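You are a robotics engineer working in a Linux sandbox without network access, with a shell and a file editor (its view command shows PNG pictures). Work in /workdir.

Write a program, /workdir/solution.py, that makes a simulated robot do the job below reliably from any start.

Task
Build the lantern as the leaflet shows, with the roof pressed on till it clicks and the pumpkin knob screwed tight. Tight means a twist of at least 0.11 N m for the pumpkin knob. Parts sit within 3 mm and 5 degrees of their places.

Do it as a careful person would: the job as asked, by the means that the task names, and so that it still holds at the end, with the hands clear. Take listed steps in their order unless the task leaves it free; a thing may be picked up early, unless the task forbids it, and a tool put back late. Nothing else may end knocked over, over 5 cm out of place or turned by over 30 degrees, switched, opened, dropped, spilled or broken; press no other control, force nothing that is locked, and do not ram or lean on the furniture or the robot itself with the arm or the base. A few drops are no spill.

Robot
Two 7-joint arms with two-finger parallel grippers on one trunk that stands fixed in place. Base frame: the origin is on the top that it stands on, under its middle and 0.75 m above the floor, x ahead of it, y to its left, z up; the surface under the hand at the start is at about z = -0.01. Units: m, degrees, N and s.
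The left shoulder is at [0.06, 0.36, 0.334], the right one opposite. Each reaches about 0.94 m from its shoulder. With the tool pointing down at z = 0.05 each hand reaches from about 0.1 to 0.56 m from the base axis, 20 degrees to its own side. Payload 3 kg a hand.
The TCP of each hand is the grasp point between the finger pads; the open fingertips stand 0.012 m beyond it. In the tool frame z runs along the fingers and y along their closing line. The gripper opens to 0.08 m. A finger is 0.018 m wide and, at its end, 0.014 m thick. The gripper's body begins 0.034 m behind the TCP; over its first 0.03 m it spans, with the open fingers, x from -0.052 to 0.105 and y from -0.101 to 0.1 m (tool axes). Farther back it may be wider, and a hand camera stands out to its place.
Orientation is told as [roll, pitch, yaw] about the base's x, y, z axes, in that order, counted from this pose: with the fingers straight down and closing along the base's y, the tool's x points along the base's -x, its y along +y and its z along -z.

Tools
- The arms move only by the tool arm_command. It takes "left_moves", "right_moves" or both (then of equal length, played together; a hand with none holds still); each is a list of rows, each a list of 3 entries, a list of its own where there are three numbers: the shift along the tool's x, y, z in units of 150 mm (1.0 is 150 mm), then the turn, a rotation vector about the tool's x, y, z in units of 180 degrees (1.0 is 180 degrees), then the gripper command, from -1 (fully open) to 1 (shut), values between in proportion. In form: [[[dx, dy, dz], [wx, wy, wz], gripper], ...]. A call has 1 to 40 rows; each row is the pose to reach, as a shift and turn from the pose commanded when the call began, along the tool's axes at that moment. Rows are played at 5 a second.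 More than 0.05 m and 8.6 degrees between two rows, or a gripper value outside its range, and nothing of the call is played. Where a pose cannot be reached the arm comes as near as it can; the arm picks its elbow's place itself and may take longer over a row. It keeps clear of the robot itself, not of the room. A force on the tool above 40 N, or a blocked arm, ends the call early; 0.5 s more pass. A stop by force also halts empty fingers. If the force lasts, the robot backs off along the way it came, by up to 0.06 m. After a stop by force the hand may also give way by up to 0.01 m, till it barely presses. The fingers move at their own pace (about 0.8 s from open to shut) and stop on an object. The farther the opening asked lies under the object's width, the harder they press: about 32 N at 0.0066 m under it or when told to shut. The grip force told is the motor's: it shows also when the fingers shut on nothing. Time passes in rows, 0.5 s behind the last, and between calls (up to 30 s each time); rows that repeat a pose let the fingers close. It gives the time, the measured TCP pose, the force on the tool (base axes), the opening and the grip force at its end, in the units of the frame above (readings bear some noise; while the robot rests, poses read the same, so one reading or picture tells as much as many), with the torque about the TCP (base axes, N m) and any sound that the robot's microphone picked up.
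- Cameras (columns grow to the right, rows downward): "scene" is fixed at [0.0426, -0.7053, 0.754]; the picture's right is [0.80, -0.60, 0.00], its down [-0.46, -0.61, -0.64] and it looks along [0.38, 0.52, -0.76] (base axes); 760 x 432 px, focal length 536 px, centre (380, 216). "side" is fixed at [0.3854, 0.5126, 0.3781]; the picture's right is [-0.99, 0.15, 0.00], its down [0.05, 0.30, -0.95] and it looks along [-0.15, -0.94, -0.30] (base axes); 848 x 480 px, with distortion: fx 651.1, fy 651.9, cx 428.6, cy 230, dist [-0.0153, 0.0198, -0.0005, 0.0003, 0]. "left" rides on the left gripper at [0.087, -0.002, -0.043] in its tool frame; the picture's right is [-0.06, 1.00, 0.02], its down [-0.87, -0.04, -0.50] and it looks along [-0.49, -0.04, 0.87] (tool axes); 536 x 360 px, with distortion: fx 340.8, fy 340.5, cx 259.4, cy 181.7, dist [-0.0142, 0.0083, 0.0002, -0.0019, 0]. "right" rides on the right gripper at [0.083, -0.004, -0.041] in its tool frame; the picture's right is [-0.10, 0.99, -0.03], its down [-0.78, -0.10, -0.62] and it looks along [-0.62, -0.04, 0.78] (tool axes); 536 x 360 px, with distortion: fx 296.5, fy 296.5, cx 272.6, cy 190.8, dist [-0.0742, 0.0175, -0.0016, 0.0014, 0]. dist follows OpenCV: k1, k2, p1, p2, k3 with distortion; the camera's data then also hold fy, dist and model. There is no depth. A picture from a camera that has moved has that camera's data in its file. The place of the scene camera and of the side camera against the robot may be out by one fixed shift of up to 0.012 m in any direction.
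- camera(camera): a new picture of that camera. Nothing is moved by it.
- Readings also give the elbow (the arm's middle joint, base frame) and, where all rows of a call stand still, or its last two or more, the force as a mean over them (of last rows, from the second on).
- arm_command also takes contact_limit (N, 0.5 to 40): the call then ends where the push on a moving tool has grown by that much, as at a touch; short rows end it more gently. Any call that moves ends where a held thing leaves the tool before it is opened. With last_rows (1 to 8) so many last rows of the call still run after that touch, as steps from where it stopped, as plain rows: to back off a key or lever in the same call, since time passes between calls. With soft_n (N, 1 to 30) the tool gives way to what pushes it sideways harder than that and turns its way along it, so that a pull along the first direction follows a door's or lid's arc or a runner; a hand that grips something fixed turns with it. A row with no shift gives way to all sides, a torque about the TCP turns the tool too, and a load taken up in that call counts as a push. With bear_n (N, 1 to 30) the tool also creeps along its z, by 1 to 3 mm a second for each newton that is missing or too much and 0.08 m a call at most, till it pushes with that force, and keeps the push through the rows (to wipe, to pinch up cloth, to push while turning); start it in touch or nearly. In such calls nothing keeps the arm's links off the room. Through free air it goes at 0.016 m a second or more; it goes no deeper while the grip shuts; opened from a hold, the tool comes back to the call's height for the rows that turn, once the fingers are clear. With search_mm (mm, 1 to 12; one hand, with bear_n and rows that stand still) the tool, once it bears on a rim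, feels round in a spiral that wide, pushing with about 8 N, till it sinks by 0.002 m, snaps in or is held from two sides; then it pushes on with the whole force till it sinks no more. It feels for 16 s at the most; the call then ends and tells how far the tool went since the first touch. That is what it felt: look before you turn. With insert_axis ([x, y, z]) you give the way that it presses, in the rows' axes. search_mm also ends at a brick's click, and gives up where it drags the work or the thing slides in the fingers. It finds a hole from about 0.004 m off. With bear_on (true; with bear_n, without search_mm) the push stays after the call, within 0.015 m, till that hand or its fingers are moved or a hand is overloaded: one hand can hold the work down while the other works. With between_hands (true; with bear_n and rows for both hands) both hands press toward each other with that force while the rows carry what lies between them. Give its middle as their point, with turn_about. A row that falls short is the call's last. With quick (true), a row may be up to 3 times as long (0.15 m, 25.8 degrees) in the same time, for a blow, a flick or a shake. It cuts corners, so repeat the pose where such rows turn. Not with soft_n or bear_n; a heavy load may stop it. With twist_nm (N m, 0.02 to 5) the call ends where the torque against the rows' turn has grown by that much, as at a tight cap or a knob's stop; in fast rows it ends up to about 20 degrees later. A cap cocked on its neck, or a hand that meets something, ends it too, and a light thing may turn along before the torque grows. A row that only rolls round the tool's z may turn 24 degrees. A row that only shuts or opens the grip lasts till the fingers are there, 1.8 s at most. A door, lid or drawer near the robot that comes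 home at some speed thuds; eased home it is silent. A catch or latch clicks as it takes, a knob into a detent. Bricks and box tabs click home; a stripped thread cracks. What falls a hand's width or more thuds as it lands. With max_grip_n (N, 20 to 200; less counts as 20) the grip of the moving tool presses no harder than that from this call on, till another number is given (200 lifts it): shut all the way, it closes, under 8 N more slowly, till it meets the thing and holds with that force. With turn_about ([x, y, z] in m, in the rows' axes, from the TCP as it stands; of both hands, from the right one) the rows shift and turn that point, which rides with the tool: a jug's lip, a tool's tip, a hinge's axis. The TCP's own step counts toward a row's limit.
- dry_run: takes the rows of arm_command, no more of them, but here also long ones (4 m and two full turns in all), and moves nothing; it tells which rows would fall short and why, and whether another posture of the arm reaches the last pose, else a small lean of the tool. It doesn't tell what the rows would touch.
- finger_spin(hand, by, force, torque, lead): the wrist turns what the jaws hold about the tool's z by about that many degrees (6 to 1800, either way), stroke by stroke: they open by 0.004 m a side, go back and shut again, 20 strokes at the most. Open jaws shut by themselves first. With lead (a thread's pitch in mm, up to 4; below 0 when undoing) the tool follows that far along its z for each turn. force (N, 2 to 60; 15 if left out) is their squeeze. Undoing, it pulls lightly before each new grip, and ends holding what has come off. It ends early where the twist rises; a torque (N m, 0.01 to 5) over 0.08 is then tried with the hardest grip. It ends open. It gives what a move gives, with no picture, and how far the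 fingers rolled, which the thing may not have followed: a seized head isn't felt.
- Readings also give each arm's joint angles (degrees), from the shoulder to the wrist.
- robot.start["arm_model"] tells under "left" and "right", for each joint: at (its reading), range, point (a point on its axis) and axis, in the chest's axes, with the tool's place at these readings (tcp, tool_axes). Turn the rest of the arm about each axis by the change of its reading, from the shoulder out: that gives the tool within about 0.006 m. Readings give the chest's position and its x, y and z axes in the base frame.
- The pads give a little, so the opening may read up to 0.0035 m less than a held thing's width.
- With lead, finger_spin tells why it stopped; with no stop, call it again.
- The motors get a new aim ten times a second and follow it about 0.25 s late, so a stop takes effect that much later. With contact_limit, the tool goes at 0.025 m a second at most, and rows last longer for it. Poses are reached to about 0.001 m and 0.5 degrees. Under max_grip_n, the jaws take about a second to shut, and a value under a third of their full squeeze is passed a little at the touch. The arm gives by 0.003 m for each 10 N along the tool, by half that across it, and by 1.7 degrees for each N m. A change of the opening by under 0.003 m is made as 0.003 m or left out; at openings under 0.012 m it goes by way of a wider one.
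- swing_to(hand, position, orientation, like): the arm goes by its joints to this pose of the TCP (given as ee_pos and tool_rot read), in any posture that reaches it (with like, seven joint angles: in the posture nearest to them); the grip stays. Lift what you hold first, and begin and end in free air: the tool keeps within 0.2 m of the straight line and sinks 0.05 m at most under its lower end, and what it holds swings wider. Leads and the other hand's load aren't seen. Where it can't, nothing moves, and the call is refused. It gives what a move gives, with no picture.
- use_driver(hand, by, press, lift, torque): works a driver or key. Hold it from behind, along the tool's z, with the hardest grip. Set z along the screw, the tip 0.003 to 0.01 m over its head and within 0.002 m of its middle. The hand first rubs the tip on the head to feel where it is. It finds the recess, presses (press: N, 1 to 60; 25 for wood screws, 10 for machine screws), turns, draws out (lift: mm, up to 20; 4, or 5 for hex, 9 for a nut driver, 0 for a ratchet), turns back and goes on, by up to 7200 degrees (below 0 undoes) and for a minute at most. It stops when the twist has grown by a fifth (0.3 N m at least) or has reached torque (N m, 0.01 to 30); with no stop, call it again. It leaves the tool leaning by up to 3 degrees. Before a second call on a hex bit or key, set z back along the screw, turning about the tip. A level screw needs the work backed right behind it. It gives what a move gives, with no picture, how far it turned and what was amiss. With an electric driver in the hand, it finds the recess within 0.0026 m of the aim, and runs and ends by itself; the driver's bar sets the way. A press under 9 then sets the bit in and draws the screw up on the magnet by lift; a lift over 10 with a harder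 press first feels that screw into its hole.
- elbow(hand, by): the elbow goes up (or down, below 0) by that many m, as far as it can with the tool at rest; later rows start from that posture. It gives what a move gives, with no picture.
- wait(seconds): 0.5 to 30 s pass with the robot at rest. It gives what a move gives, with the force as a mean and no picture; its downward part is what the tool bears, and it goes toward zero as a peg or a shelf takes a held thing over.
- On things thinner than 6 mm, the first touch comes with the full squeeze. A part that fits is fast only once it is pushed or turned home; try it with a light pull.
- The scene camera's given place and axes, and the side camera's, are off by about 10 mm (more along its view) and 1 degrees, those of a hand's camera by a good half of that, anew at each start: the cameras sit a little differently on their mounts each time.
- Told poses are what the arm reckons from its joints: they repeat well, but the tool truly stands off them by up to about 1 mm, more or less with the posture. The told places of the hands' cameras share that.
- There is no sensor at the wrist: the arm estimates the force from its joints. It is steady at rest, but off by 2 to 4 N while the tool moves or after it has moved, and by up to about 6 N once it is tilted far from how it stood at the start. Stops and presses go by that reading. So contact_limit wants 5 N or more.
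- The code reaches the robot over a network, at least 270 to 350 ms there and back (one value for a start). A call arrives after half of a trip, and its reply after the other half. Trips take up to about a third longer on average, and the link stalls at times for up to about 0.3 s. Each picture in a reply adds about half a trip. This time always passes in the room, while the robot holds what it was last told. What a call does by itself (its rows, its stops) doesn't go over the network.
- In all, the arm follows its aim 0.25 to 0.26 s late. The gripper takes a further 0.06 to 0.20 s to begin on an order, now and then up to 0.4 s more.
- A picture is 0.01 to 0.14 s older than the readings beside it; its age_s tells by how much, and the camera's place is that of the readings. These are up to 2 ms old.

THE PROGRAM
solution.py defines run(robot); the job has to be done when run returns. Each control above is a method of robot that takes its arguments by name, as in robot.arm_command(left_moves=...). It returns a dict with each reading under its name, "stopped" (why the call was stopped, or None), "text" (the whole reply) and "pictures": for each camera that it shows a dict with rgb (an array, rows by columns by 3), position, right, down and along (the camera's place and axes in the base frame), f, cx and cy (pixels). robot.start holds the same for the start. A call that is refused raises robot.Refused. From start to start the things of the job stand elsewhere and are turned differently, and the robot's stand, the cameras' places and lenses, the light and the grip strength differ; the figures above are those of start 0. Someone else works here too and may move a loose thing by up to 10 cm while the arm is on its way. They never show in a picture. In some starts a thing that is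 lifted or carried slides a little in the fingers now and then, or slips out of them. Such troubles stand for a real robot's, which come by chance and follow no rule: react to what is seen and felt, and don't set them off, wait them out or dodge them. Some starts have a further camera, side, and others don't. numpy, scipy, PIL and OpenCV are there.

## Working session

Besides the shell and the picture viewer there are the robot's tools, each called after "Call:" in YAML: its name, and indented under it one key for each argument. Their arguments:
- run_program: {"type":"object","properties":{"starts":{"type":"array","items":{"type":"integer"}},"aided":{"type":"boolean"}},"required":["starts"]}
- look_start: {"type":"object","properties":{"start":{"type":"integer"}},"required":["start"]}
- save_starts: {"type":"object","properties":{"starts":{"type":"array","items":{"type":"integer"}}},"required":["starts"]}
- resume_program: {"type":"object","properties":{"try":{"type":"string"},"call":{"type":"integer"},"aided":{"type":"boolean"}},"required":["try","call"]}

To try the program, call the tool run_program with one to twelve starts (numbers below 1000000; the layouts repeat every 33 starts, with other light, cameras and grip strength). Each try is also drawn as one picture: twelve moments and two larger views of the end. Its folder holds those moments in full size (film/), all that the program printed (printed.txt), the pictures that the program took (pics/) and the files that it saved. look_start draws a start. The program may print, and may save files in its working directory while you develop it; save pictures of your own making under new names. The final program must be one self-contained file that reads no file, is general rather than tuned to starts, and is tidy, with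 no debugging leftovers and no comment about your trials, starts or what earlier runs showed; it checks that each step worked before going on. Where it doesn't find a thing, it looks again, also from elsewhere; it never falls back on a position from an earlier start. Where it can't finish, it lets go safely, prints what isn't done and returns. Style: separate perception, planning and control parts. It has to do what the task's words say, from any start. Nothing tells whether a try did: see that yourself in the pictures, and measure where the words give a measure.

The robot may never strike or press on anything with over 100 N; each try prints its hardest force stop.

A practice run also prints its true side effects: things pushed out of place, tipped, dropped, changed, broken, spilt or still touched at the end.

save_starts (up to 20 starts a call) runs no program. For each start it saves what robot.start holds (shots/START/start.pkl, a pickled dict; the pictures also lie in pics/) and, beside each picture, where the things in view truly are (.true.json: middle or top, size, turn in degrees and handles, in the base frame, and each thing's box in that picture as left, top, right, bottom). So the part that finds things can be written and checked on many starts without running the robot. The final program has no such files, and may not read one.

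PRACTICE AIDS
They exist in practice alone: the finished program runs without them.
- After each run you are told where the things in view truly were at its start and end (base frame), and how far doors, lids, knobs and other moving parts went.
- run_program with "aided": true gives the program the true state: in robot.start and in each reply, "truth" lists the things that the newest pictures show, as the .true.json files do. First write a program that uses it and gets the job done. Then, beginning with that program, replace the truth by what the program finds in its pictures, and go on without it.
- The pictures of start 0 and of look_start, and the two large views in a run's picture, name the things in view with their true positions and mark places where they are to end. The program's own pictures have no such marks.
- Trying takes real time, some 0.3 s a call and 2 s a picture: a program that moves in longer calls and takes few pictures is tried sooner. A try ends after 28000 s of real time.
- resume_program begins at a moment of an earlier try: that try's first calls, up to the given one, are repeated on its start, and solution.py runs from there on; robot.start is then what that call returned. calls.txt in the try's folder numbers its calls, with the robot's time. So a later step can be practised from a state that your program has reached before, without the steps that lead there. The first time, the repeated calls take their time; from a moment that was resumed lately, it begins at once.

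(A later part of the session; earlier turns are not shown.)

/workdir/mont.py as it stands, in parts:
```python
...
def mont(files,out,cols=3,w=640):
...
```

```bash
cd /workdir && cat dims.py exp/base.py; cat mont.py pr
```

```text
import pickle,sys
for f in ('00_head','10_shapes','12_parts','20_view','30_arm'): exec(open(f'src/{f}.py').read())
from mont import mont
np.set_printoptions(suppress=True,linewidth=200)
def frame(p):
    hb,tb,po,pi_,rib,top,ro,ri,rz=p*MM
    S=[squared(BLACK,[(hb,0),(hb,tb)]),turned(GOLD,[(ro,rz-.0003),(ro,rz)],64),turned(BLACK,[(ri,rz),(ri,rz+1e-5)],64)]
    for k in range(4):
        y=k*np.pi/2
        S.append(block(BLACK,(pi_,po),(pi_,po),(tb,top),y))
        for a in ((po-.004,po),(pi_-.0035,pi_+.0005)):
            S.append(block(BLACK,(rib,pi_),a,(tb,top),y)); S.append(block(BLACK,a,(rib,pi_),(tb,top),y))
    return Shape(*S)
def roof(p):
    hb,te,ht,zt,rb,zb,rs,zs=p*MM
    return Shape(squared(BLACK,[(hb,0),(hb,te),(ht,zt)]),turned(BLACK,[(rb,zt),(rb,zb)]),turned(STEEL,[(rs,zb),(rs,zs)],16))
def candle(p):
    r,h,rf,zf,zt=p*MM
    return Shape(turned(CREAM,[(r,0),(r,h)]),turned(GOLD,[(.002,h-.002),(rf,zf),(.0007,zt)],12))
def knob(p):
    r,zc,hz,rf,rs,zt=p*MM
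    return Shape(turned(ORANGE,[(r*np.cos(a),zc+hz*np.sin(a)) for a in np.linspace(-1.2,1.2,9)],24),turned(ORANGE,[(rf,0),(rf,.006)],24),turned(GREEN,[(rs,.022),(rs*.8,zt)],12))
def pane(c):
    def f(p):
        w,t,h=p*MM
        return Shape(block(c,(-w/2,w/2),(-t/2,t/2),(0,h)))
    return f
def holder(p):
    w,l,h=p*MM
    return Shape(block(WOOD,(-w/2,w/2),(-l/2,l/2),(0,h)))
L=pickle.load(open(sys.argv[1]+'/log.pkl','rb'))
T={t['name']:t for t in L[0][4]}
views=[View(l[2],l[1]) for l in L if l[1]=='left']
for v,l in zip(views,[l for l in L if l[1]=='left']):
    P=pose(l[3]['left_ee_pos'],Rotation.from_euler('xyz',l[3]['left_tool_rot'],degrees=True).as_matrix()@TOOL_DOWN)
    v.balls=np.array([[*apply(P,[0,s*y,z]),.018] for s in(-1,1) for y,z in((.045,0),(.052,-.02))]); v.tag=l[0]
objs=[]
for n,f,p in [('lantern frame',frame,[58,10,55,45,41,92,24,20,16]),('lantern roof',roof,[61,8,20,36,17,54,2.5,62]),('battery candle',candle,[19,55,3.5,60,71]),('pumpkin knob',knob,[15.3,13,11,10,2.3,29]),('pane holder',holder,[80,176,18])]+[(n+' pane',pane(c),[89,3,77]) for n,c in(('orange',ORANGE),('green',GREEN),('purple',PURPLE),('yellow',YELLOW))]:
    t=T[n]; objs.append(dict(n=n,f=f,p=np.array(p,float),p0=np.array(p,float),P=upright(*t['centre'][:2],t['foot_top_z'][0],t['yaw']*DEG)))
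mount=np.eye(4); jit=np.zeros((len(views),6))
off=6+6*len(views)
for o in objs: o['i']=off; off+=6+len(o['p'])
for it,reach in enumerate([20,14,10,6,4,3,3,2,2,2,2]):
    H=np.zeros((off,off));g=np.zeros(off); dbg=[]; stats={}
    for o in objs: o['s']=o['f'](o['p']); o['ds']=[o['f'](o['p']+0.1*e) for e in np.eye(len(o['p']))] if it>3 else []
    for k,v in enumerate(views):
        C=v.told@mount@nudge(jit[k]); im=cv2.resize(v.raw[...,::-1],None,fx=2,fy=2,interpolation=cv2.INTER_CUBIC)
        for o in objs:
            eye=apply(inverse(o['P']),C[:3,3]); px=np.linalg.norm(eye-o['s'].middle)/v.lens[0,0]
            pl,nl,col=o['s'].outline(eye,4*px,1.5*px)
            pw=apply(o['P'],pl); uv,ok=v.project(C,pw); ok&=~v.robot_hides(C[:3,3],pw)
            for o2 in objs:
                if o2 is not o: I=inverse(o2['P']); ok&=~o2['s'].hides(apply(I,C[:3,3]),apply(I,pw))
            if ok.sum()<5: continue
            pl,nl,col,pw,uv=pl[ok],nl[ok],col[ok],pw[ok],uv[ok]
            pc=apply(inverse(C),pw); nc=nl@o['P'][:3,:3].T@C[:3,:3]
            sc=v.lens[0,0]/pc[:,2]/np.linalg.norm(nc[:,:2],axis=1); n2=unit(nc[:,:2])
            r,w=v.borders(uv,n2,col,reach)
            J=np.zeros((len(r),off)); Jc=-np.hstack([nc,np.cross(pc,nc)]); J[:,:6]=Jc; J[:,6+6*k:12+6*k]=Jc
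            J[:,o['i']:o['i']+6]=np.hstack([nl,np.cross(pl,nl)])
            if o['ds']:
                sup=np.array([(nl@s.corners.T).max(1) for s in o['s'].solids]); dist=np.array([(pl@s.planes[:,:3].T+s.planes[:,3]).max(1) for s in o['s'].solids]); own=(abs(sup-(pl*nl).sum(1))+abs(dist)).argmin(0)
                for j,ds in enumerate(o['ds']):
                    s2=np.array([(nl@s.corners.T).max(1) for s in ds.solids]); J[:,o['i']+6+j]=(s2-sup)[own,np.arange(len(r))]/0.1
            J*=sc[:,None]; ww=w/(1+(r/(reach/4))**2)
            H+=J.T@(J*ww[:,None]); g+=J.T@(ww*r)
            stats.setdefault(o['n'],[]).append(np.c_[r,w])
            for a,b,c in zip(uv,r,w): cv2.circle(im,tuple((a*2+.5).round().astype(int)),1,(0,255,0) if abs(b)<1 and c>.15 else (0,0,255),-1)
        dbg.append(im)
    H[:6,:6]+=np.eye(6)*1e4
    pj=np.tile([1/.0003**2]*3+[1/.001**2]*3,len(views)); i=np.arange(6,6+6*len(views)); H[i,i]+=pj; g[i]-=pj*jit.ravel()
    for o in objs:
        i=o['i']+np.arange(6); H[i,i]+=[1e4,1e4,1e4,1e2 if o['n'].endswith('pane') else 1e12,1e12,1e12 if o['n'][0] in 'b' or 'knob' in o['n'] else 1e2]
        i=o['i']+6+np.arange(len(o['p'])); H[i,i]+=1
    d=np.linalg.solve(H,g); mount=mount@nudge(d[:6]); jit+=d[6:6+6*len(views)].reshape(-1,6)
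    for o in objs: o['P']=o['P']@nudge(d[o['i']:o['i']+6]); o['p']+=d[o['i']+6:o['i']+6+len(o['p'])]
print('mount',(mount[:3,3]/MM).round(2),(rot_log(mount[:3,:3])/DEG).round(2),'jit',(jit[:,:3].std(0)/MM).round(2),(jit[:,3:].std(0)/DEG).round(3))
for o in objs:
    s=np.vstack(stats[o['n']]); ok=(s[:,1]>.15)&(abs(s[:,0])<1)
    print(o['n'],(apply(o['P'],o['s'].middle)/MM).round(1),round(o['P'][2,3]/MM,1),round(yaw_of(o['P'])/DEG,2),round(lean_of(o['P'])/DEG,1),T[o['n']]['centre'],o['p'].round(2),'supp %.2f rms %.2f'%(ok.mean(),s[ok,0].std()))
pickle.dump(([v.told@mount@nudge(j) for v,j in zip(views,jit)],{o['n']:o['P'] for o in objs},[(v.raw,v.lens) for v in views]),open('v/fit.pkl','wb'))
mont([dbg[int(i)] for i in sys.argv[2:]],'v/m1.jpg',2,900)
import pickle
np.set_printoptions(suppress=True,linewidth=200)
def down(x,y,z,yaw=0,pitch=0,roll=0):
    return pose((x,y,z),turn(2,yaw*DEG)@turn(1,pitch*DEG)@turn(0,roll*DEG)@TOOL_DOWN)
class B:
    def __init__(s,robot):
        s.r=robot; s.last=robot.start; s.g={h:float(np.clip(1-robot.start[h+'_gripper_width']/0.04,-1,1)) if robot.start[h+'_gripper_force']<5 else 1 for h in HANDS}; s.log=[]
        s.cmd={h:s.pose(h) for h in HANDS}
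        if 'arm_model' in robot.start: s.K={h:Kinematics(h,robot.start) for h in HANDS}
    def pose(s,h): return pose(s.last[h+'_ee_pos'],Rotation.from_euler('xyz',s.last[h+'_tool_rot'],degrees=True).as_matrix()@TOOL_DOWN)
    def tell(s,h,tag=''):
        P=s.pose(h);T=s.cmd[h]
        extra={k:v for k,v in s.last.items() if not k.startswith(('left_','right_','chest','left j','right j')) and k not in('text','pictures','truth','time') and v}
        print(tag,h,s.last['time'],P[:3,3].round(4),'err',((P[:3,3]-T[:3,3])*1000).round(1),(rot_log(P[:3,:3]@T[:3,:3].T)/DEG).round(2),s.last[h+'_joint angles'],'F',s.last[h+'_contact_force'],s.last[h+'_torque'],'g',s.last[h+'_gripper_width'],s.last[h+'_gripper_force'],extra or '')
    def move(s,h,T,step=0.04,rstep=8,hold=0,tag='move',**k):
        D=inverse(s.cmd[h])@T; d=D[:3,3]; w=rot_log(D[:3,:3])/DEG
        n=int(max(1,np.ceil(np.linalg.norm(d)/step),np.ceil(np.linalg.norm(w)/rstep)))
        rows=[[(d*min(1,(i+1)/n)/0.15).tolist(),(w*min(1,(i+1)/n)/180).tolist(),s.g[h]] for i in range(n+hold)]
        s.last=s.r.arm_command(**{h+'_moves':rows},**k)
        s.cmd[h]=T; s.tell(h,tag)
        if s.last['stopped'] or 'bear_n' in k or 'soft_n' in k or gap(T,s.pose(h))[0]>0.01: s.cmd[h]=s.pose(h)
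    def grip(s,h,w,**k):
        s.g[h]=1-w/0.04; s.move(h,s.cmd[h],hold=1,tag='grip',**k)
    def wait(s,h,t=0.5):
        s.last=s.r.wait(seconds=t); s.tell(h,'wait')
    def swing(s,h,T,like=None):
        o=Rotation.from_matrix(T[:3,:3]@TOOL_DOWN).as_euler('xyz',degrees=True)
        k={} if like is None else {'like':list(map(float,like))}
        try: s.last=s.r.swing_to(hand=h,position=T[:3,3].tolist(),orientation=o.tolist(),**k); s.cmd[h]=T; s.tell(h,'swing'); return True
        except s.r.Refused as e: print('refused',e)
    def joints(s,h,deg):
        return s.swing(h,s.K[h].tool(s.K[h].from_reading(deg)),deg)
    def pic(s,c,tag=''):
        r=s.r.camera(camera=c); s.log.append((tag,c,r['pictures'][c],{k:v for k,v in s.last.items() if k!='pictures'},r.get('truth')))
        cv2.imwrite('p%02d_%s.png'%(len(s.log)-1,tag),r['pictures'][c]['rgb'][...,::-1]); return r
    def truth(s,*names):
        for t in s.last['truth']:
            if t['name'] in names: print('   ',{k:v for k,v in t.items() if k not in('size','box')})
    def save(s): pickle.dump(s.log,open('log.pkl','wb'))
import sys,cv2,numpy as np
def mont(files,out,cols=3,w=640):
    ims=[]
    for f in files:
        im=cv2.imread(f) if isinstance(f,str) else f
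        s=w/im.shape[1]; im=cv2.resize(im,None,fx=s,fy=s,interpolation=cv2.INTER_AREA if s<1 else cv2.INTER_CUBIC)
        if isinstance(f,str): cv2.putText(im,f[-34:],(4,14),0,0.45,(0,255,255),1)
        ims.append(im)
    h=max(i.shape[0] for i in ims)
    rows=(len(ims)+cols-1)//cols
    M=np.zeros((rows*h,cols*w,3),np.uint8)
    for k,i in enumerate(ims):
        M[k//cols*h:k//cols*h+i.shape[0],k%cols*w:k%cols*w+i.shape[1]]=i[:,:w]
    cv2.imwrite(out,M)
if __name__=='__main__':
    mont(sys.argv[4:],sys.argv[1],int(sys.argv[2]),int(sys.argv[3]))
#!/bin/bash
sed -E 's/\[(-?[0-9.]+, ){6}-?[0-9.]+\]//; s/ left//; s/  +/ /g' $(ls -d runs/* | tail -1)/printed.txt | cut -c1-${1:-260}
```

```bash
cd /workdir && python3 mont.py v/a.jpg 2 800 start0/pics/000_scene.png start0/pics/000_side.png start0/pics/000_left.png start0/pics/000_right.png; ls shots/1 shots/1/pics; cat shots/1/pics/*scene.true.json | head -c 2500; ls runs/*; cat exp/e1.py exp/e2.py exp/fit2.py
```

```text
shots/1:
pics
start.pkl

shots/1/pics:
000_left.json
000_left.png
000_left.true.json
000_right.json
000_right.png
000_right.true.json
000_scene.json
000_scene.png
000_scene.true.json
000_side.json
000_side.png
000_side.true.json
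{"time_s": 0.0, "things": [{"name": "lantern frame", "centre": [0.362, -0.481, 0.042], "size": [0.116, 0.116, 0.092], "yaw": -85.0, "tilt": 0, "foot_top_z": [-0.004, 0.088], "box": [342, 195, 418, 284]}, {"name": "battery candle", "centre": [0.449, -0.59, 0.031], "size": [0.038, 0.038, 0.071], "yaw": -3.0, "tilt": 0, "foot_top_z": [-0.004, 0.067], "box": [351, 175, 371, 206]}, {"name": "orange pane", "centre": [0.308, -0.336, 0.04], "size": [0.089, 0.003, 0.077], "yaw": 81.0, "tilt": 3, "foot_top_z": [0.002, 0.079], "box": [365, 282, 395, 343]}, {"name": "green pane", "centre": [0.403, -0.351, 0.04], "size": [0.089, 0.003, 0.077], "yaw": 81.0, "tilt": 3, "foot_top_z": [0.002, 0.079], "box": [314, 257, 349, 319]}, {"name": "purple pane", "centre": [0.444, -0.357, 0.04], "size": [0.089, 0.003, 0.077], "yaw": -99.0, "tilt": 3, "foot_top_z": [0.002, 0.079], "box": [296, 248, 328, 307]}, {"name": "yellow pane", "centre": [0.353, -0.343, 0.04], "size": [0.089, 0.003, 0.077], "yaw": -99.0, "tilt": 3, "foot_top_z": [0.002, 0.079], "box": [342, 271, 371, 331]}, {"name": "lantern roof", "centre": [0.182, -0.625, 0.027], "size": [0.122, 0.122, 0.062], "yaw": -23.0, "tilt": 0, "foot_top_z": [-0.004, 0.058], "box": [449, 189, 532, 255]}, {"name": "pumpkin knob", "centre": [0.45, -0.464, 0.01], "size": [0.031, 0.031, 0.029], "yaw": 179.0, "tilt": 0, "foot_top_z": [-0.004, 0.025], "box": [327, 234, 343, 250]}, {"name": "spider leaflet", "centre": [0.618, 0.122, 0.128], "size": [0.42, 0.193, 0.265], "yaw": -86.0, "tilt": 0, "foot_top_z": [-0.004, 0.261], "box": [56, 327, 191, 432]}, {"name": "pane holder", "centre": [0.378, -0.347, 0.005], "size": [0.08, 0.176, 0.018], "yaw": -99.0, "tilt": 0, "foot_top_z": [-0.004, 0.014], "box": [292, 271, 400, 348]}, {"name": "sweet dish", "centre":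 [0.472, -0.059, 0.01], "size": [0.104, 0.101, 0.029], "yaw": 94.0, "tilt": 0, "foot_top_z": [-0.004, 0.025], "box": [178, 401, 246, 432]}, {"name": "lantern leaflet", "centre": [0.632, -0.407, 0.128], "size": [0.42, 0.193, 0.265], "yaw": -92.0, "tilt": 0, "foot_top_z": [-0.004, 0.261], "box": [90, 60, 331, 350]}, {"name": "thumb knob", "centre": [0.43, -0.143, 0.015], "size": [0.028, 0.028, 0.039], "yaw": 96.0, "tilt": 0, "foot_top_z": [-0.004, 0.035], "box": [253, 383, 272, 406]}, {"name": "green spider leg", "centre": [0.373, -0.109, 0.028], "size": [0.078, 0.008, 0.062], "yaw": -86.0, "tilt": 2, "foot_top_z": [-0.004, 0.061], "box": [279, 406, 298, 432]}, {"name": "skeleton arm", "centreruns/003_start7:
pics

runs/004_start7:
calls.txt
film
film.png
log.pkl
pics
printed.txt
solution.py

runs/005_start2:
calls.txt
film
film.png
log.pkl
p00_frame.png
p01_s.png
p02_s.png
p03_frame.png
p04_frame.png
p05_frame.png
p06_frame.png
p07_frame.png
p08_frame.png
p09_frame.png
p10_frame.png
p11_frame.png
p12_frame.png
p13_frame.png
p14_frame.png
p15_roof.png
p16_roof.png
p17_roof.png
p18_roof.png
p19_roof.png
p20_knob.png
p21_knob.png
p22_knob.png
p23_knob.png
p24_knob.png
p25_candle.png
p26_candle.png
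p27_candle.png
p28_candle.png
p29_candle.png
p30_holder.png
p31_holder.png
p32_holder.png
p33_holder.png
p34_holder.png
p35_hand.png
p36_s.png
p37_hand.png
p38_hand.png
p39_s.png
p40_hand.png
p41_hand.png
p42_s.png
p43_hand.png
pics
printed.txt
solution.py

runs/006_start2:
calls.txt
film
film.png
log.pkl
p00_candle.png
p01_candle.png
p02_candle.png
p03_candle.png
p04_candle.png
p05_yellow.png
p06_yellow.png
p07_yellow.png
p08_yellow.png
p09_purple.png
p10_purple.png
p11_purple.png
p12_purple.png
p13_purple.png
p14_green.png
p15_green.png
p16_green.png
p17_green.png
p18_green.png
p19_orange.png
p20_orange.png
p21_orange.png
p22_orange.png
p23_orange.png
p24_roof.png
p25_roof.png
p26_roof.png
pics
printed.txt
solution.py

runs/007_start2:
calls.txt
film
film.png
log.pkl
p00_under.png
p01_roof.png
p02_roof.png
p03_roof.png
p04_s.png
p05_knob.png
p06_knob.png
p07_knob.png
pics
printed.txt
solution.py

runs/008_start2:
calls.txt
film
film.png
log.pkl
p00_roof.png
p01_roof.png
p02_knob.png
p03_knob.png
p04_knob.png
pics
printed.txt
solution.py

runs/009_start2:
calls.txt
film
film.png
log.pkl
p00_knob.png
p01_knob.png
pics
printed.txt
solution.py

runs/010_start2:
calls.txt
film
film.png
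printed.txt
solution.py
def run(robot):
    b=B(robot); h='left'
    T={t['name']:t for t in robot.start['truth']}
    b.joints('right',[-20,-20,0,90,0,110,0])
    b.joints('right',[0,-20,0,45,0,150,0])
    F=T['lantern frame']['centre']
    b.move(h,down(F[0],F[1],0.25)); b.wait(h); b.wait(h); b.wait(h); b.pic(h,'frame')
    b.pic('scene','s'); b.pic('side','s')
    for yaw,z,p,r in [(-30,0.13,0,0),(-75,0.13,0,0),(-120,0.13,0,0),(-165,0.13,0,0),(-210,0.13,0,0),(-120,0.13,25,0),(-30,0.13,25,0),(15,0.13,25,0),(60,0.13,0,0),(-30,0.15,0,20),(-30,0.15,0,-20),(-30,.2,-15,0)]:
        b.move(h,down(F[0],F[1],0.05,yaw,p,r)@pose((0,0,0.05-z)),hold=2); b.wait(h); b.pic(h,'frame')
    for name,tag,z0,dz in [('lantern roof','roof',0.04,0.07),('pumpkin knob','knob',0.02,0.08),('battery candle','candle',0.04,0.07),('pane holder','holder',0.05,0.09)]:
        C=T[name]['centre']
        for yaw,p,k in [(-30,0,1.8),(-100,0,1),(-170,10,1),(-120,-20,1),(-60,-15,1)]:
            b.move(h,down(C[0],C[1],z0,yaw,p)@pose((0,0,-dz*k)),hold=3); b.pic(h,tag)
    b.move(h,down(0.38,0.0,0.25,0))
    b.joints('right',[0,-20,0,120,0,80,0])
    b.swing('right',down(0.38,-0.28,0.26,90,-55),[0,0,0,130,0,60,-90]); b.wait('right')
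    for yaw in (0,-45,-90,-135,-180,-225):
        b.move(h,down(0.38,0.0,0.25,yaw),hold=3); b.pic('right','hand')
        if yaw%90==0: b.pic('scene','s')
    b.save()
def run(robot):
    b=B(robot); h='left'
    b.joints('right',[-20,-20,0,90,0,110,0])
    F=P['lantern frame']; fx,fy=F[:2,3]; fyaw=yaw_of(F)/DEG
    x,y=P['battery candle'][:2,3]
    b.move(h,down(.33,-.1,.25,-60))
    b.move(h,down(x,y,Z+.11,-120)); b.grip(h,.06); fine(b,h,down(x,y,Z+.047,-120)); b.grip(h,0,max_grip_n=30); b.pic(h,'candle')
    rel(b,h,[0,0,110]); b.pic(h,'candle'); b.move(h,down(fx,fy,Z+.157,fyaw-90),hold=2); b.pic(h,'candle'); fine(b,h,down(fx,fy,Z+.047+.023,fyaw-90)); b.pic(h,'candle')
    rel(b,h,[0,0,-6],step=.002,hold=2); rel(b,h,[0,0,-6],step=.002,hold=2); b.grip(h,.05); rel(b,h,[0,0,100]); b.pic(h,'candle'); b.truth('battery candle','lantern frame')
    for name,side,off in [('yellow',3,(0,0)),('purple',2,(0,0.9)),('green',1,(1.0,0)),('orange',0,(0,2))]:
        Q=P[name+' pane']; x,y,z=apply(Q,[0,0,.003]); yaw=wrap(yaw_of(Q)/DEG+90,180)-90
        b.g[h]=1-.018/.04
        b.move(h,down(x,y,Z+.15,yaw)); fine(b,h,down(x,y,Z+.070,yaw)); b.grip(h,0,max_grip_n=40); b.pic(h,name)
        rel(b,h,[0,0,20],step=.005); rel(b,h,[0,0,80],hold=2); b.pic(h,name)
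        a=fyaw+90*side; x,y=fx+.048*np.cos(a*DEG),fy+.048*np.sin(a*DEG); yaw=wrap(a+90+90,180)-90
        b.move(h,down(x,y,Z+.17,yaw)); T=down(x,y,Z+.092+.064+.003,yaw); fine(b,h,T@pose((off[0]*MM,off[1]*MM,0))); b.pic(h,name)
        for i in range(4): rel(b,h,[0,0,-1.5],hold=2,tag='probe')
        b.truth(name+' pane')
        if any(off): rel(b,h,[0,0,6]); fine(b,h,T); b.pic(h,name); rel(b,h,[0,0,-6],step=.002,hold=2)
        rel(b,h,[0,0,-40],step=.005,hold=2,contact_limit=10); rel(b,h,[0,0,-38],step=.005,hold=2,contact_limit=10)
        b.grip(h,.016); rel(b,h,[0,0,80],hold=2); b.pic(h,name); b.truth(name+' pane','lantern frame')
    Q=P['lantern roof']; x,y=Q[:2,3]; yaw=yaw_of(Q)/DEG
    b.g[h]=-.5; b.move(h,down(x,y,Z+.16,yaw)); fine(b,h,down(x,y,Z+.047,yaw)); b.grip(h,0,max_grip_n=60); b.pic(h,'roof')
    rel(b,h,[0,0,130],hold=2); b.pic(h,'roof'); b.move(h,down(fx,fy,Z+.177,fyaw-90),hold=2); b.pic(h,'roof')
    b.save()
P={k:np.array(v) for k,v in {'lantern frame': [[0.86994, 0.493158, -0.0, 0.328201], [-0.493158, 0.86994, -0.0, -0.143283], [0.0, 0.0, 1.0, -0.006236], [0.0, 0.0, 0.0, 1.0]], 'lantern roof': [[-0.17658, 0.984286, -0.0, 0.331685], [-0.984286, -0.17658, 0.0, -0.310643], [0.0, 0.0, 1.0, -0.008052], [0.0, 0.0, 0.0, 1.0]], 'battery candle': [[0.694658, -0.71934, -0.0, 0.143289], [0.71934, 0.694658, 0.0, -0.074669], [0.0, -0.0, 1.0, -0.00693], [0.0, 0.0, 0.0, 1.0]], 'pumpkin knob': [[-0.956305, -0.292372, 0.0, 0.175653], [0.292372, -0.956305, 0.0, -0.19707], [-0.0, 0.0, 1.0, -0.007848], [0.0, 0.0, 0.0, 1.0]], 'pane holder': [[-0.104646, 0.99451, 0.0, 0.340989], [-0.99451, -0.104646, 0.0, 0.017732], [0.0, -0.0, 1.0, -0.007662], [0.0, 0.0, 0.0, 1.0]], 'orange pane': [[0.105653, -0.992781, -0.056775, 0.27244], [0.994403, 0.105465, 0.006319, 0.02495], [-0.000286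, -0.057125, 0.998367, -9.2e-05], [0.0, 0.0, 0.0, 1.0]], 'green pane': [[0.104419, -0.992915, 0.056716, 0.363939], [0.994533, 0.104251, -0.005919, 0.015316], [-3.5e-05, 0.057024, 0.998373, 0.000596], [0.0, 0.0, 0.0, 1.0]], 'purple pane': [[-0.105214, 0.992994, -0.053789, 0.409478], [-0.99445, -0.105067, 0.005564, 0.010475], [-0.000127, 0.054076, 0.998537, 0.000239], [0.0, 0.0, 0.0, 1.0]], 'yellow pane': [[-0.1056, 0.992739, -0.057607, 0.31815], [-0.994409, -0.105429, 0.006012, 0.020119], [-0.000105, 0.057919, 0.998321, 0.000616], [0.0, 0.0, 0.0, 1.0]]} .items()}
Z=-0.0074
def fine(b,h,T,n=3):
    b.move(h,T,hold=3)
    for i in range(n):
        E=b.pose(h); d,a=gap(E,T)
        if np.linalg.norm((E-T)[:2,3])<0.00015 and a<0.15*DEG: break
        b.move(h,b.cmd[h]@inverse(E)@T,hold=3,tag=' fine')
def rel(b,h,d,**k): b.move(h,shifted(b.cmd[h],np.array(d)*MM),**k)
```

View /workdir/v/a.jpg

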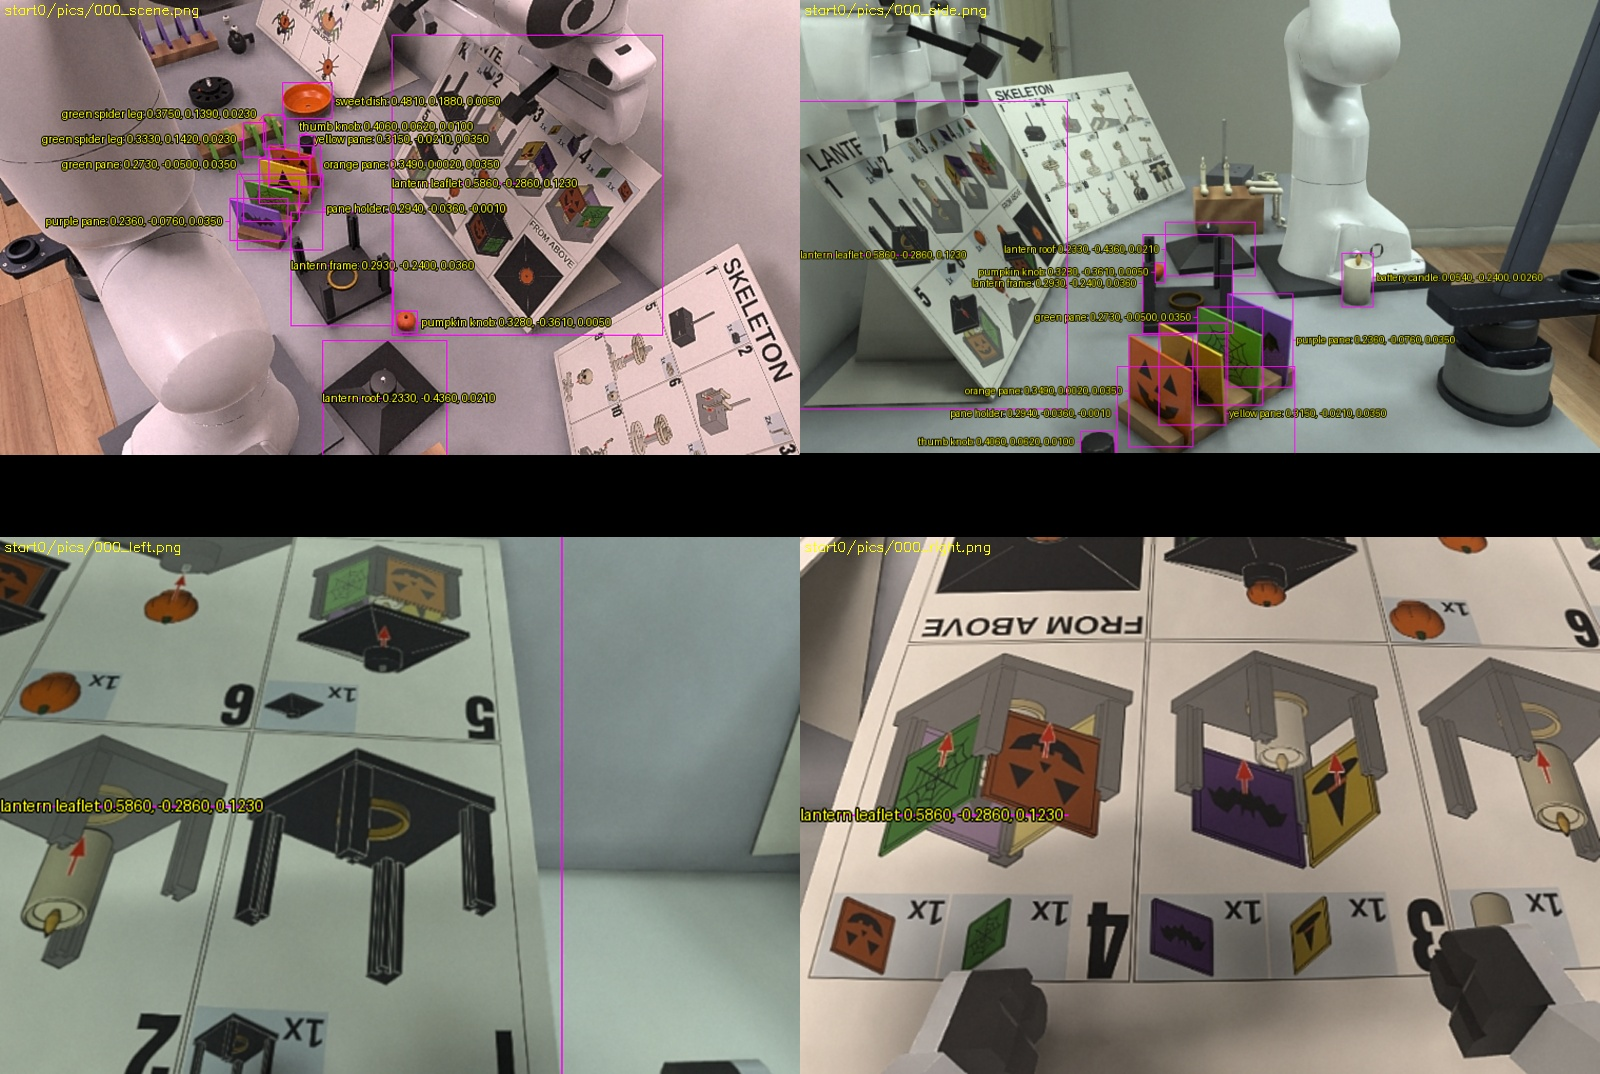

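```bash
cd /workdir && cat > lay.py <<'E'
import pickle,json,glob,numpy as np,cv2
def truth(n):
    T=[]
    for f in glob.glob(f'shots/{n}/pics/*.true.json'):
        for t in json.load(open(f))['things']:
            if not any(u['name']==t['name'] and u['centre']==t['centre'] for u in T): T.append(t)
    return T
if __name__=='__main__':
    from mont import mont
    ims=[]
    for n in range(33):
        S=pickle.load(open(f'shots/{n}/start.pkl','rb'))
        im=np.full((230,440,3),255,np.uint8)
        f=lambda x,y:(int((0.75-y)*220),int((0.85-x)*220))
        for t in truth(n):
            a=np.radians(t['yaw']);c,s=np.cos(a),np.sin(a)
            P=np.array([f(t['centre'][0]+c*i*t['size'][0]/2-s*j*t['size'][1]/2,t['centre'][1]+s*i*t['size'][0]/2+c*j*t['size'][1]/2) for i,j in((1,1),(1,-1),(-1,-1),(-1,1))])
            col={'lantern frame':(0,0,0),'lantern roof':(255,0,0),'battery candle':(0,200,200),'pumpkin knob':(0,0,255),'pane holder':(0,160,0)}.get(t['name'])
            if col: cv2.fillPoly(im,[P],col)
            else: cv2.polylines(im,[P],True,(150,150,150))
        for h,y in(('left',.36),('right',-.36)):
            cv2.circle(im,f(.06,y),16,(0,0,0)); cv2.drawMarker(im,f(*S[h+'_ee_pos'][:2]),(255,0,255),0,8)
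        cv2.circle(im,f(0,0),12,(0,0,0))
        for c,p in S['pictures'].items():
            if c in('scene','side'): cv2.arrowedLine(im,f(*p['position'][:2]),f(*(np.array(p['position'])+.15*np.array(p['along']))[:2]),(0,128,255) if c=='scene' else (255,128,0))
        cv2.putText(im,str(n),(3,16),0,.6,(0,0,0)); ims.append(im)
        print(n,S['left_ee_pos'],S['left_tool_rot'],S['right_ee_pos'],[ (np.round(p['position'],2).tolist()) for c,p in S['pictures'].items() if c in('scene','side')])
    mont(ims,'v/a.png',4,440)
E
python3 lay.py; python3 - <<'E'
import sys; sys.path.insert(0,'/workdir')
import os; os.chdir('/workdir')
from lay import *
d={}
for n in range(33):
    for t in truth(n): d.setdefault(t['name'],[]).append(t)
for k,v in d.items(): print(k,len(v),v[0]['size'],'top',max(t['foot_top_z'][1] for t in v))
E
```

```text
0 [0.5898, -0.1193, 0.265] [0.0, 0.0, 0.0] [0.573, -0.3603, 0.2647] [[0.04, -0.71, 0.75], [0.39, 0.51, 0.38]]
1 [0.6204, -0.0113, 0.3166] [0.0, 0.0, 0.0] [0.3613, -0.5145, 0.3036] [[0.12, 0.15, 0.95], [-0.25, -1.07, 0.5]]
2 [0.5578, 0.0487, 0.3016] [0.0, 0.0, 0.0] [0.4986, -0.4505, 0.283] [[0.21, -0.87, 0.59], [-0.58, 0.39, 0.58]]
3 [0.5555, -0.0684, 0.3519] [0.0, 0.0, 0.0] [0.4086, -0.5332, 0.2553] [[-0.01, 0.33, 0.7], [0.52, 0.48, 0.46]]
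4 [0.5796, -0.0793, 0.3418] [0.0, 0.0, 0.0] [0.4095, -0.5579, 0.2521] [[-0.19, 0.55, 0.87], [-0.08, -1.45, 0.52]]
5 [0.5861, -0.0317, 0.2556] [0.0, 0.1, 0.2] [0.3263, -0.4997, 0.319] [[0.49, 0.48, 0.66], [0.1, 0.07, 0.97]]
6 [0.4852, -0.0057, 0.3118] [0.0, -0.1, 0.0] [0.4238, -0.5308, 0.2543] [[-0.09, -0.86, 0.72], [0.58, -1.01, 0.49]]
7 [0.5571, -0.0566, 0.3243] [0.0, 0.0, 0.0] [0.4378, -0.4598, 0.3547] [[-0.08, 0.32, 0.55], [0.21, -0.97, 0.41]]
8 [0.5322, -0.0454, 0.3003] [0.0, -0.1, 0.0] [0.4629, -0.425, 0.2888] [[-0.22, 0.43, 0.95], [0.31, 0.54, 0.3]]
9 [0.5957, -0.0256, 0.2665] [0.0, 0.0, 0.0] [0.4647, -0.3807, 0.3228] [[0.15, -0.75, 0.72], [0.38, 0.59, 0.39]]
10 [0.5247, 0.0112, 0.2739] [0.0, 0.0, 0.0] [0.573, -0.36, 0.2736] [[0.06, -0.76, 0.68], [-0.34, -1.54, 0.62]]
11 [0.5544, 0.0768, 0.274] [0.0, 0.0, -0.1] [0.4671, -0.3667, 0.3419] [[0.2, 0.51, 0.59], [-0.02, -0.81, 0.37]]
12 [0.5499, -0.1087, 0.2607] [0.0, -0.1, 0.0] [0.411, -0.456, 0.2937] [[0.09, 0.44, 1.04], [0.2, 0.49, 0.38]]
13 [0.6037, 0.0145, 0.3376] [0.0, 0.0, 0.0] [0.4155, -0.3304, 0.2866] [[-0.1, 0.31, 0.75], [0.15, -0.92, 0.35]]
14 [0.5554, -0.0718, 0.3291] [0.0, 0.0, 0.0] [0.4065, -0.5032, 0.2668] [[-0.07, 0.24, 0.73], [0.07, -0.92, 0.44]]
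15 [0.5497, -0.0179, 0.3327] [0.0, 0.0, 0.0] [0.3834, -0.5164, 0.2474] [[0.08, 0.2, 0.86], [0.48, -1.07, 0.46]]
16 [0.561, -0.0603, 0.3264] [0.0, 0.1, -0.2] [0.37, -0.4649, 0.2539] [[0.61, 0.65, 0.87], [-0.04, -0.03, 0.96]]
17 [0.5832, -0.0472, 0.3373] [0.0, 0.0, 0.0] [0.0686, -0.7793, 0.3359] [[0.25, -0.99, 0.91], [-0.11, -1.2, 0.45]]
18 [0.5488, -0.1109, 0.2561] [0.0, 0.0, 0.0] [0.4587, -0.4907, 0.2981] [[-0.21, 0.32, 1.14], [0.46, 0.55, 0.35]]
19 [0.5473, -0.0917, 0.3031] [0.1, 0.0, 0.1] [0.3911, -0.5248, 0.3231] [[0.08, -0.77, 0.71], [-0.17, -1.25, 0.35]]
20 [0.4852, -0.012, 0.3046] [0.0, 0.0, 0.1] [0.3867, -0.518, 0.2575] [[-0.15, 0.3, 0.63], [0.03, -1.0, 0.5]]
21 [0.6801, 0.1296, 0.3441] [0.0, 0.0, 0.0] [0.5844, -0.3322, 0.266] [[-0.03, 0.34, 0.82], [0.42, 0.71, 0.46]]
22 [0.6087, -0.0541, 0.2825] [0.0, 0.0, 0.2] [0.4725, -0.4519, 0.2822] [[-0.07, 0.24, 0.79], [0.34, 0.58, 0.51]]
23 [0.5342, -0.0302, 0.3411] [0.0, 0.0, 0.0] [0.4074, -0.5668, 0.2934] [[-0.09, -0.93, 0.75], [0.44, -1.49, 0.56]]
24 [0.4801, -0.0708, 0.3557] [-0.1, 0.0, -0.1] [0.367, -0.5293, 0.3057] [[-0.1, 0.26, 0.78], [0.28, 0.6, 0.31]]
25 [0.6175, -0.0842, 0.2973] [-0.1, -0.1, 0.0] [0.3353, -0.5147, 0.2598] [[-0.07, 0.18, 0.67], [-0.1, -0.88, 0.46]]
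26 [0.3387, 0.3027, 0.3897] [-0.7, 4.0, -4.3] [0.3381, -0.3029, 0.3897] [[-0.6, 0.51, 1.54], [-0.4, 0.58, 0.44]]
27 [0.6286, -0.0279, 0.2559] [0.0, 0.0, 0.0] [0.4029, -0.4987, 0.3491] [[-0.1, 0.26, 0.74], [0.46, 0.59, 0.4]]
28 [0.5509, -0.0984, 0.3151] [-0.1, 0.0, 0.0] [0.4285, -0.5327, 0.3116] [[0.06, 0.14, 0.77], [0.23, -1.05, 0.35]]
29 [0.657, -0.0056, 0.3259] [0.0, 0.0, 0.0] [0.3598, -0.5, 0.2442] [[-0.09, 0.26, 0.84], [0.41, 0.62, 0.44]]
30 [0.5555, 0.0702, 0.3436] [0.0, 0.0, 0.0] [0.6945, -0.3599, 0.2405] [[-0.03, 0.18, 0.86], [0.4, -1.24, 0.65]]
31 [0.5585, -0.0776, 0.2681] [0.0, -0.1, 0.0] [0.3674, -0.5356, 0.2975] [[-0.09, 0.13, 0.79], [-0.03, -0.86, 0.5]]
32 [0.5578, -0.0488, 0.2822] [0.0, 0.0, 0.0] [0.3643, -0.3826, 0.317] [[-0.27, 0.45, 0.92], [0.02, -0.96, 0.43]]
lantern frame 33 [0.116, 0.116, 0.092] top 0.091
battery candle 33 [0.038, 0.038, 0.071] top 0.07
orange pane 33 [0.089, 0.003, 0.077] top 0.083
green pane 33 [0.089, 0.003, 0.077] top 0.083
purple pane 33 [0.089, 0.003, 0.077] top 0.083
yellow pane 33 [0.089, 0.003, 0.077] top 0.083
lantern roof 33 [0.122, 0.122, 0.062] top 0.061
pumpkin knob 33 [0.031, 0.031, 0.029] top 0.028
lantern leaflet 32 [0.42, 0.193, 0.265] top 0.265
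thumb knob 28 [0.028, 0.028, 0.039] top 0.038
pane holder 19 [0.08, 0.176, 0.018] top 0.016
green spider leg 22 [0.078, 0.008, 0.062] top 0.063
sweet dish 18 [0.104, 0.101, 0.029] top 0.028
spider leaflet 5 [0.42, 0.193, 0.265] top 0.264
skeleton arm 59 [0.056, 0.015, 0.08] top 0.137
skeleton leaflet 23 [0.42, 0.193, 0.265] top 0.265
limb holder 24 [0.09, 0.125, 0.07] top 0.069
skeleton leg 24 [0.016, 0.084, 0.079] top 0.086
green leg holder 2 [0.052, 0.164, 0.025] top 0.023
stone tomb 2 [0.12, 0.08, 0.178] top 0.174
skull 1 [0.041, 0.044, 0.046] top 0.041
```

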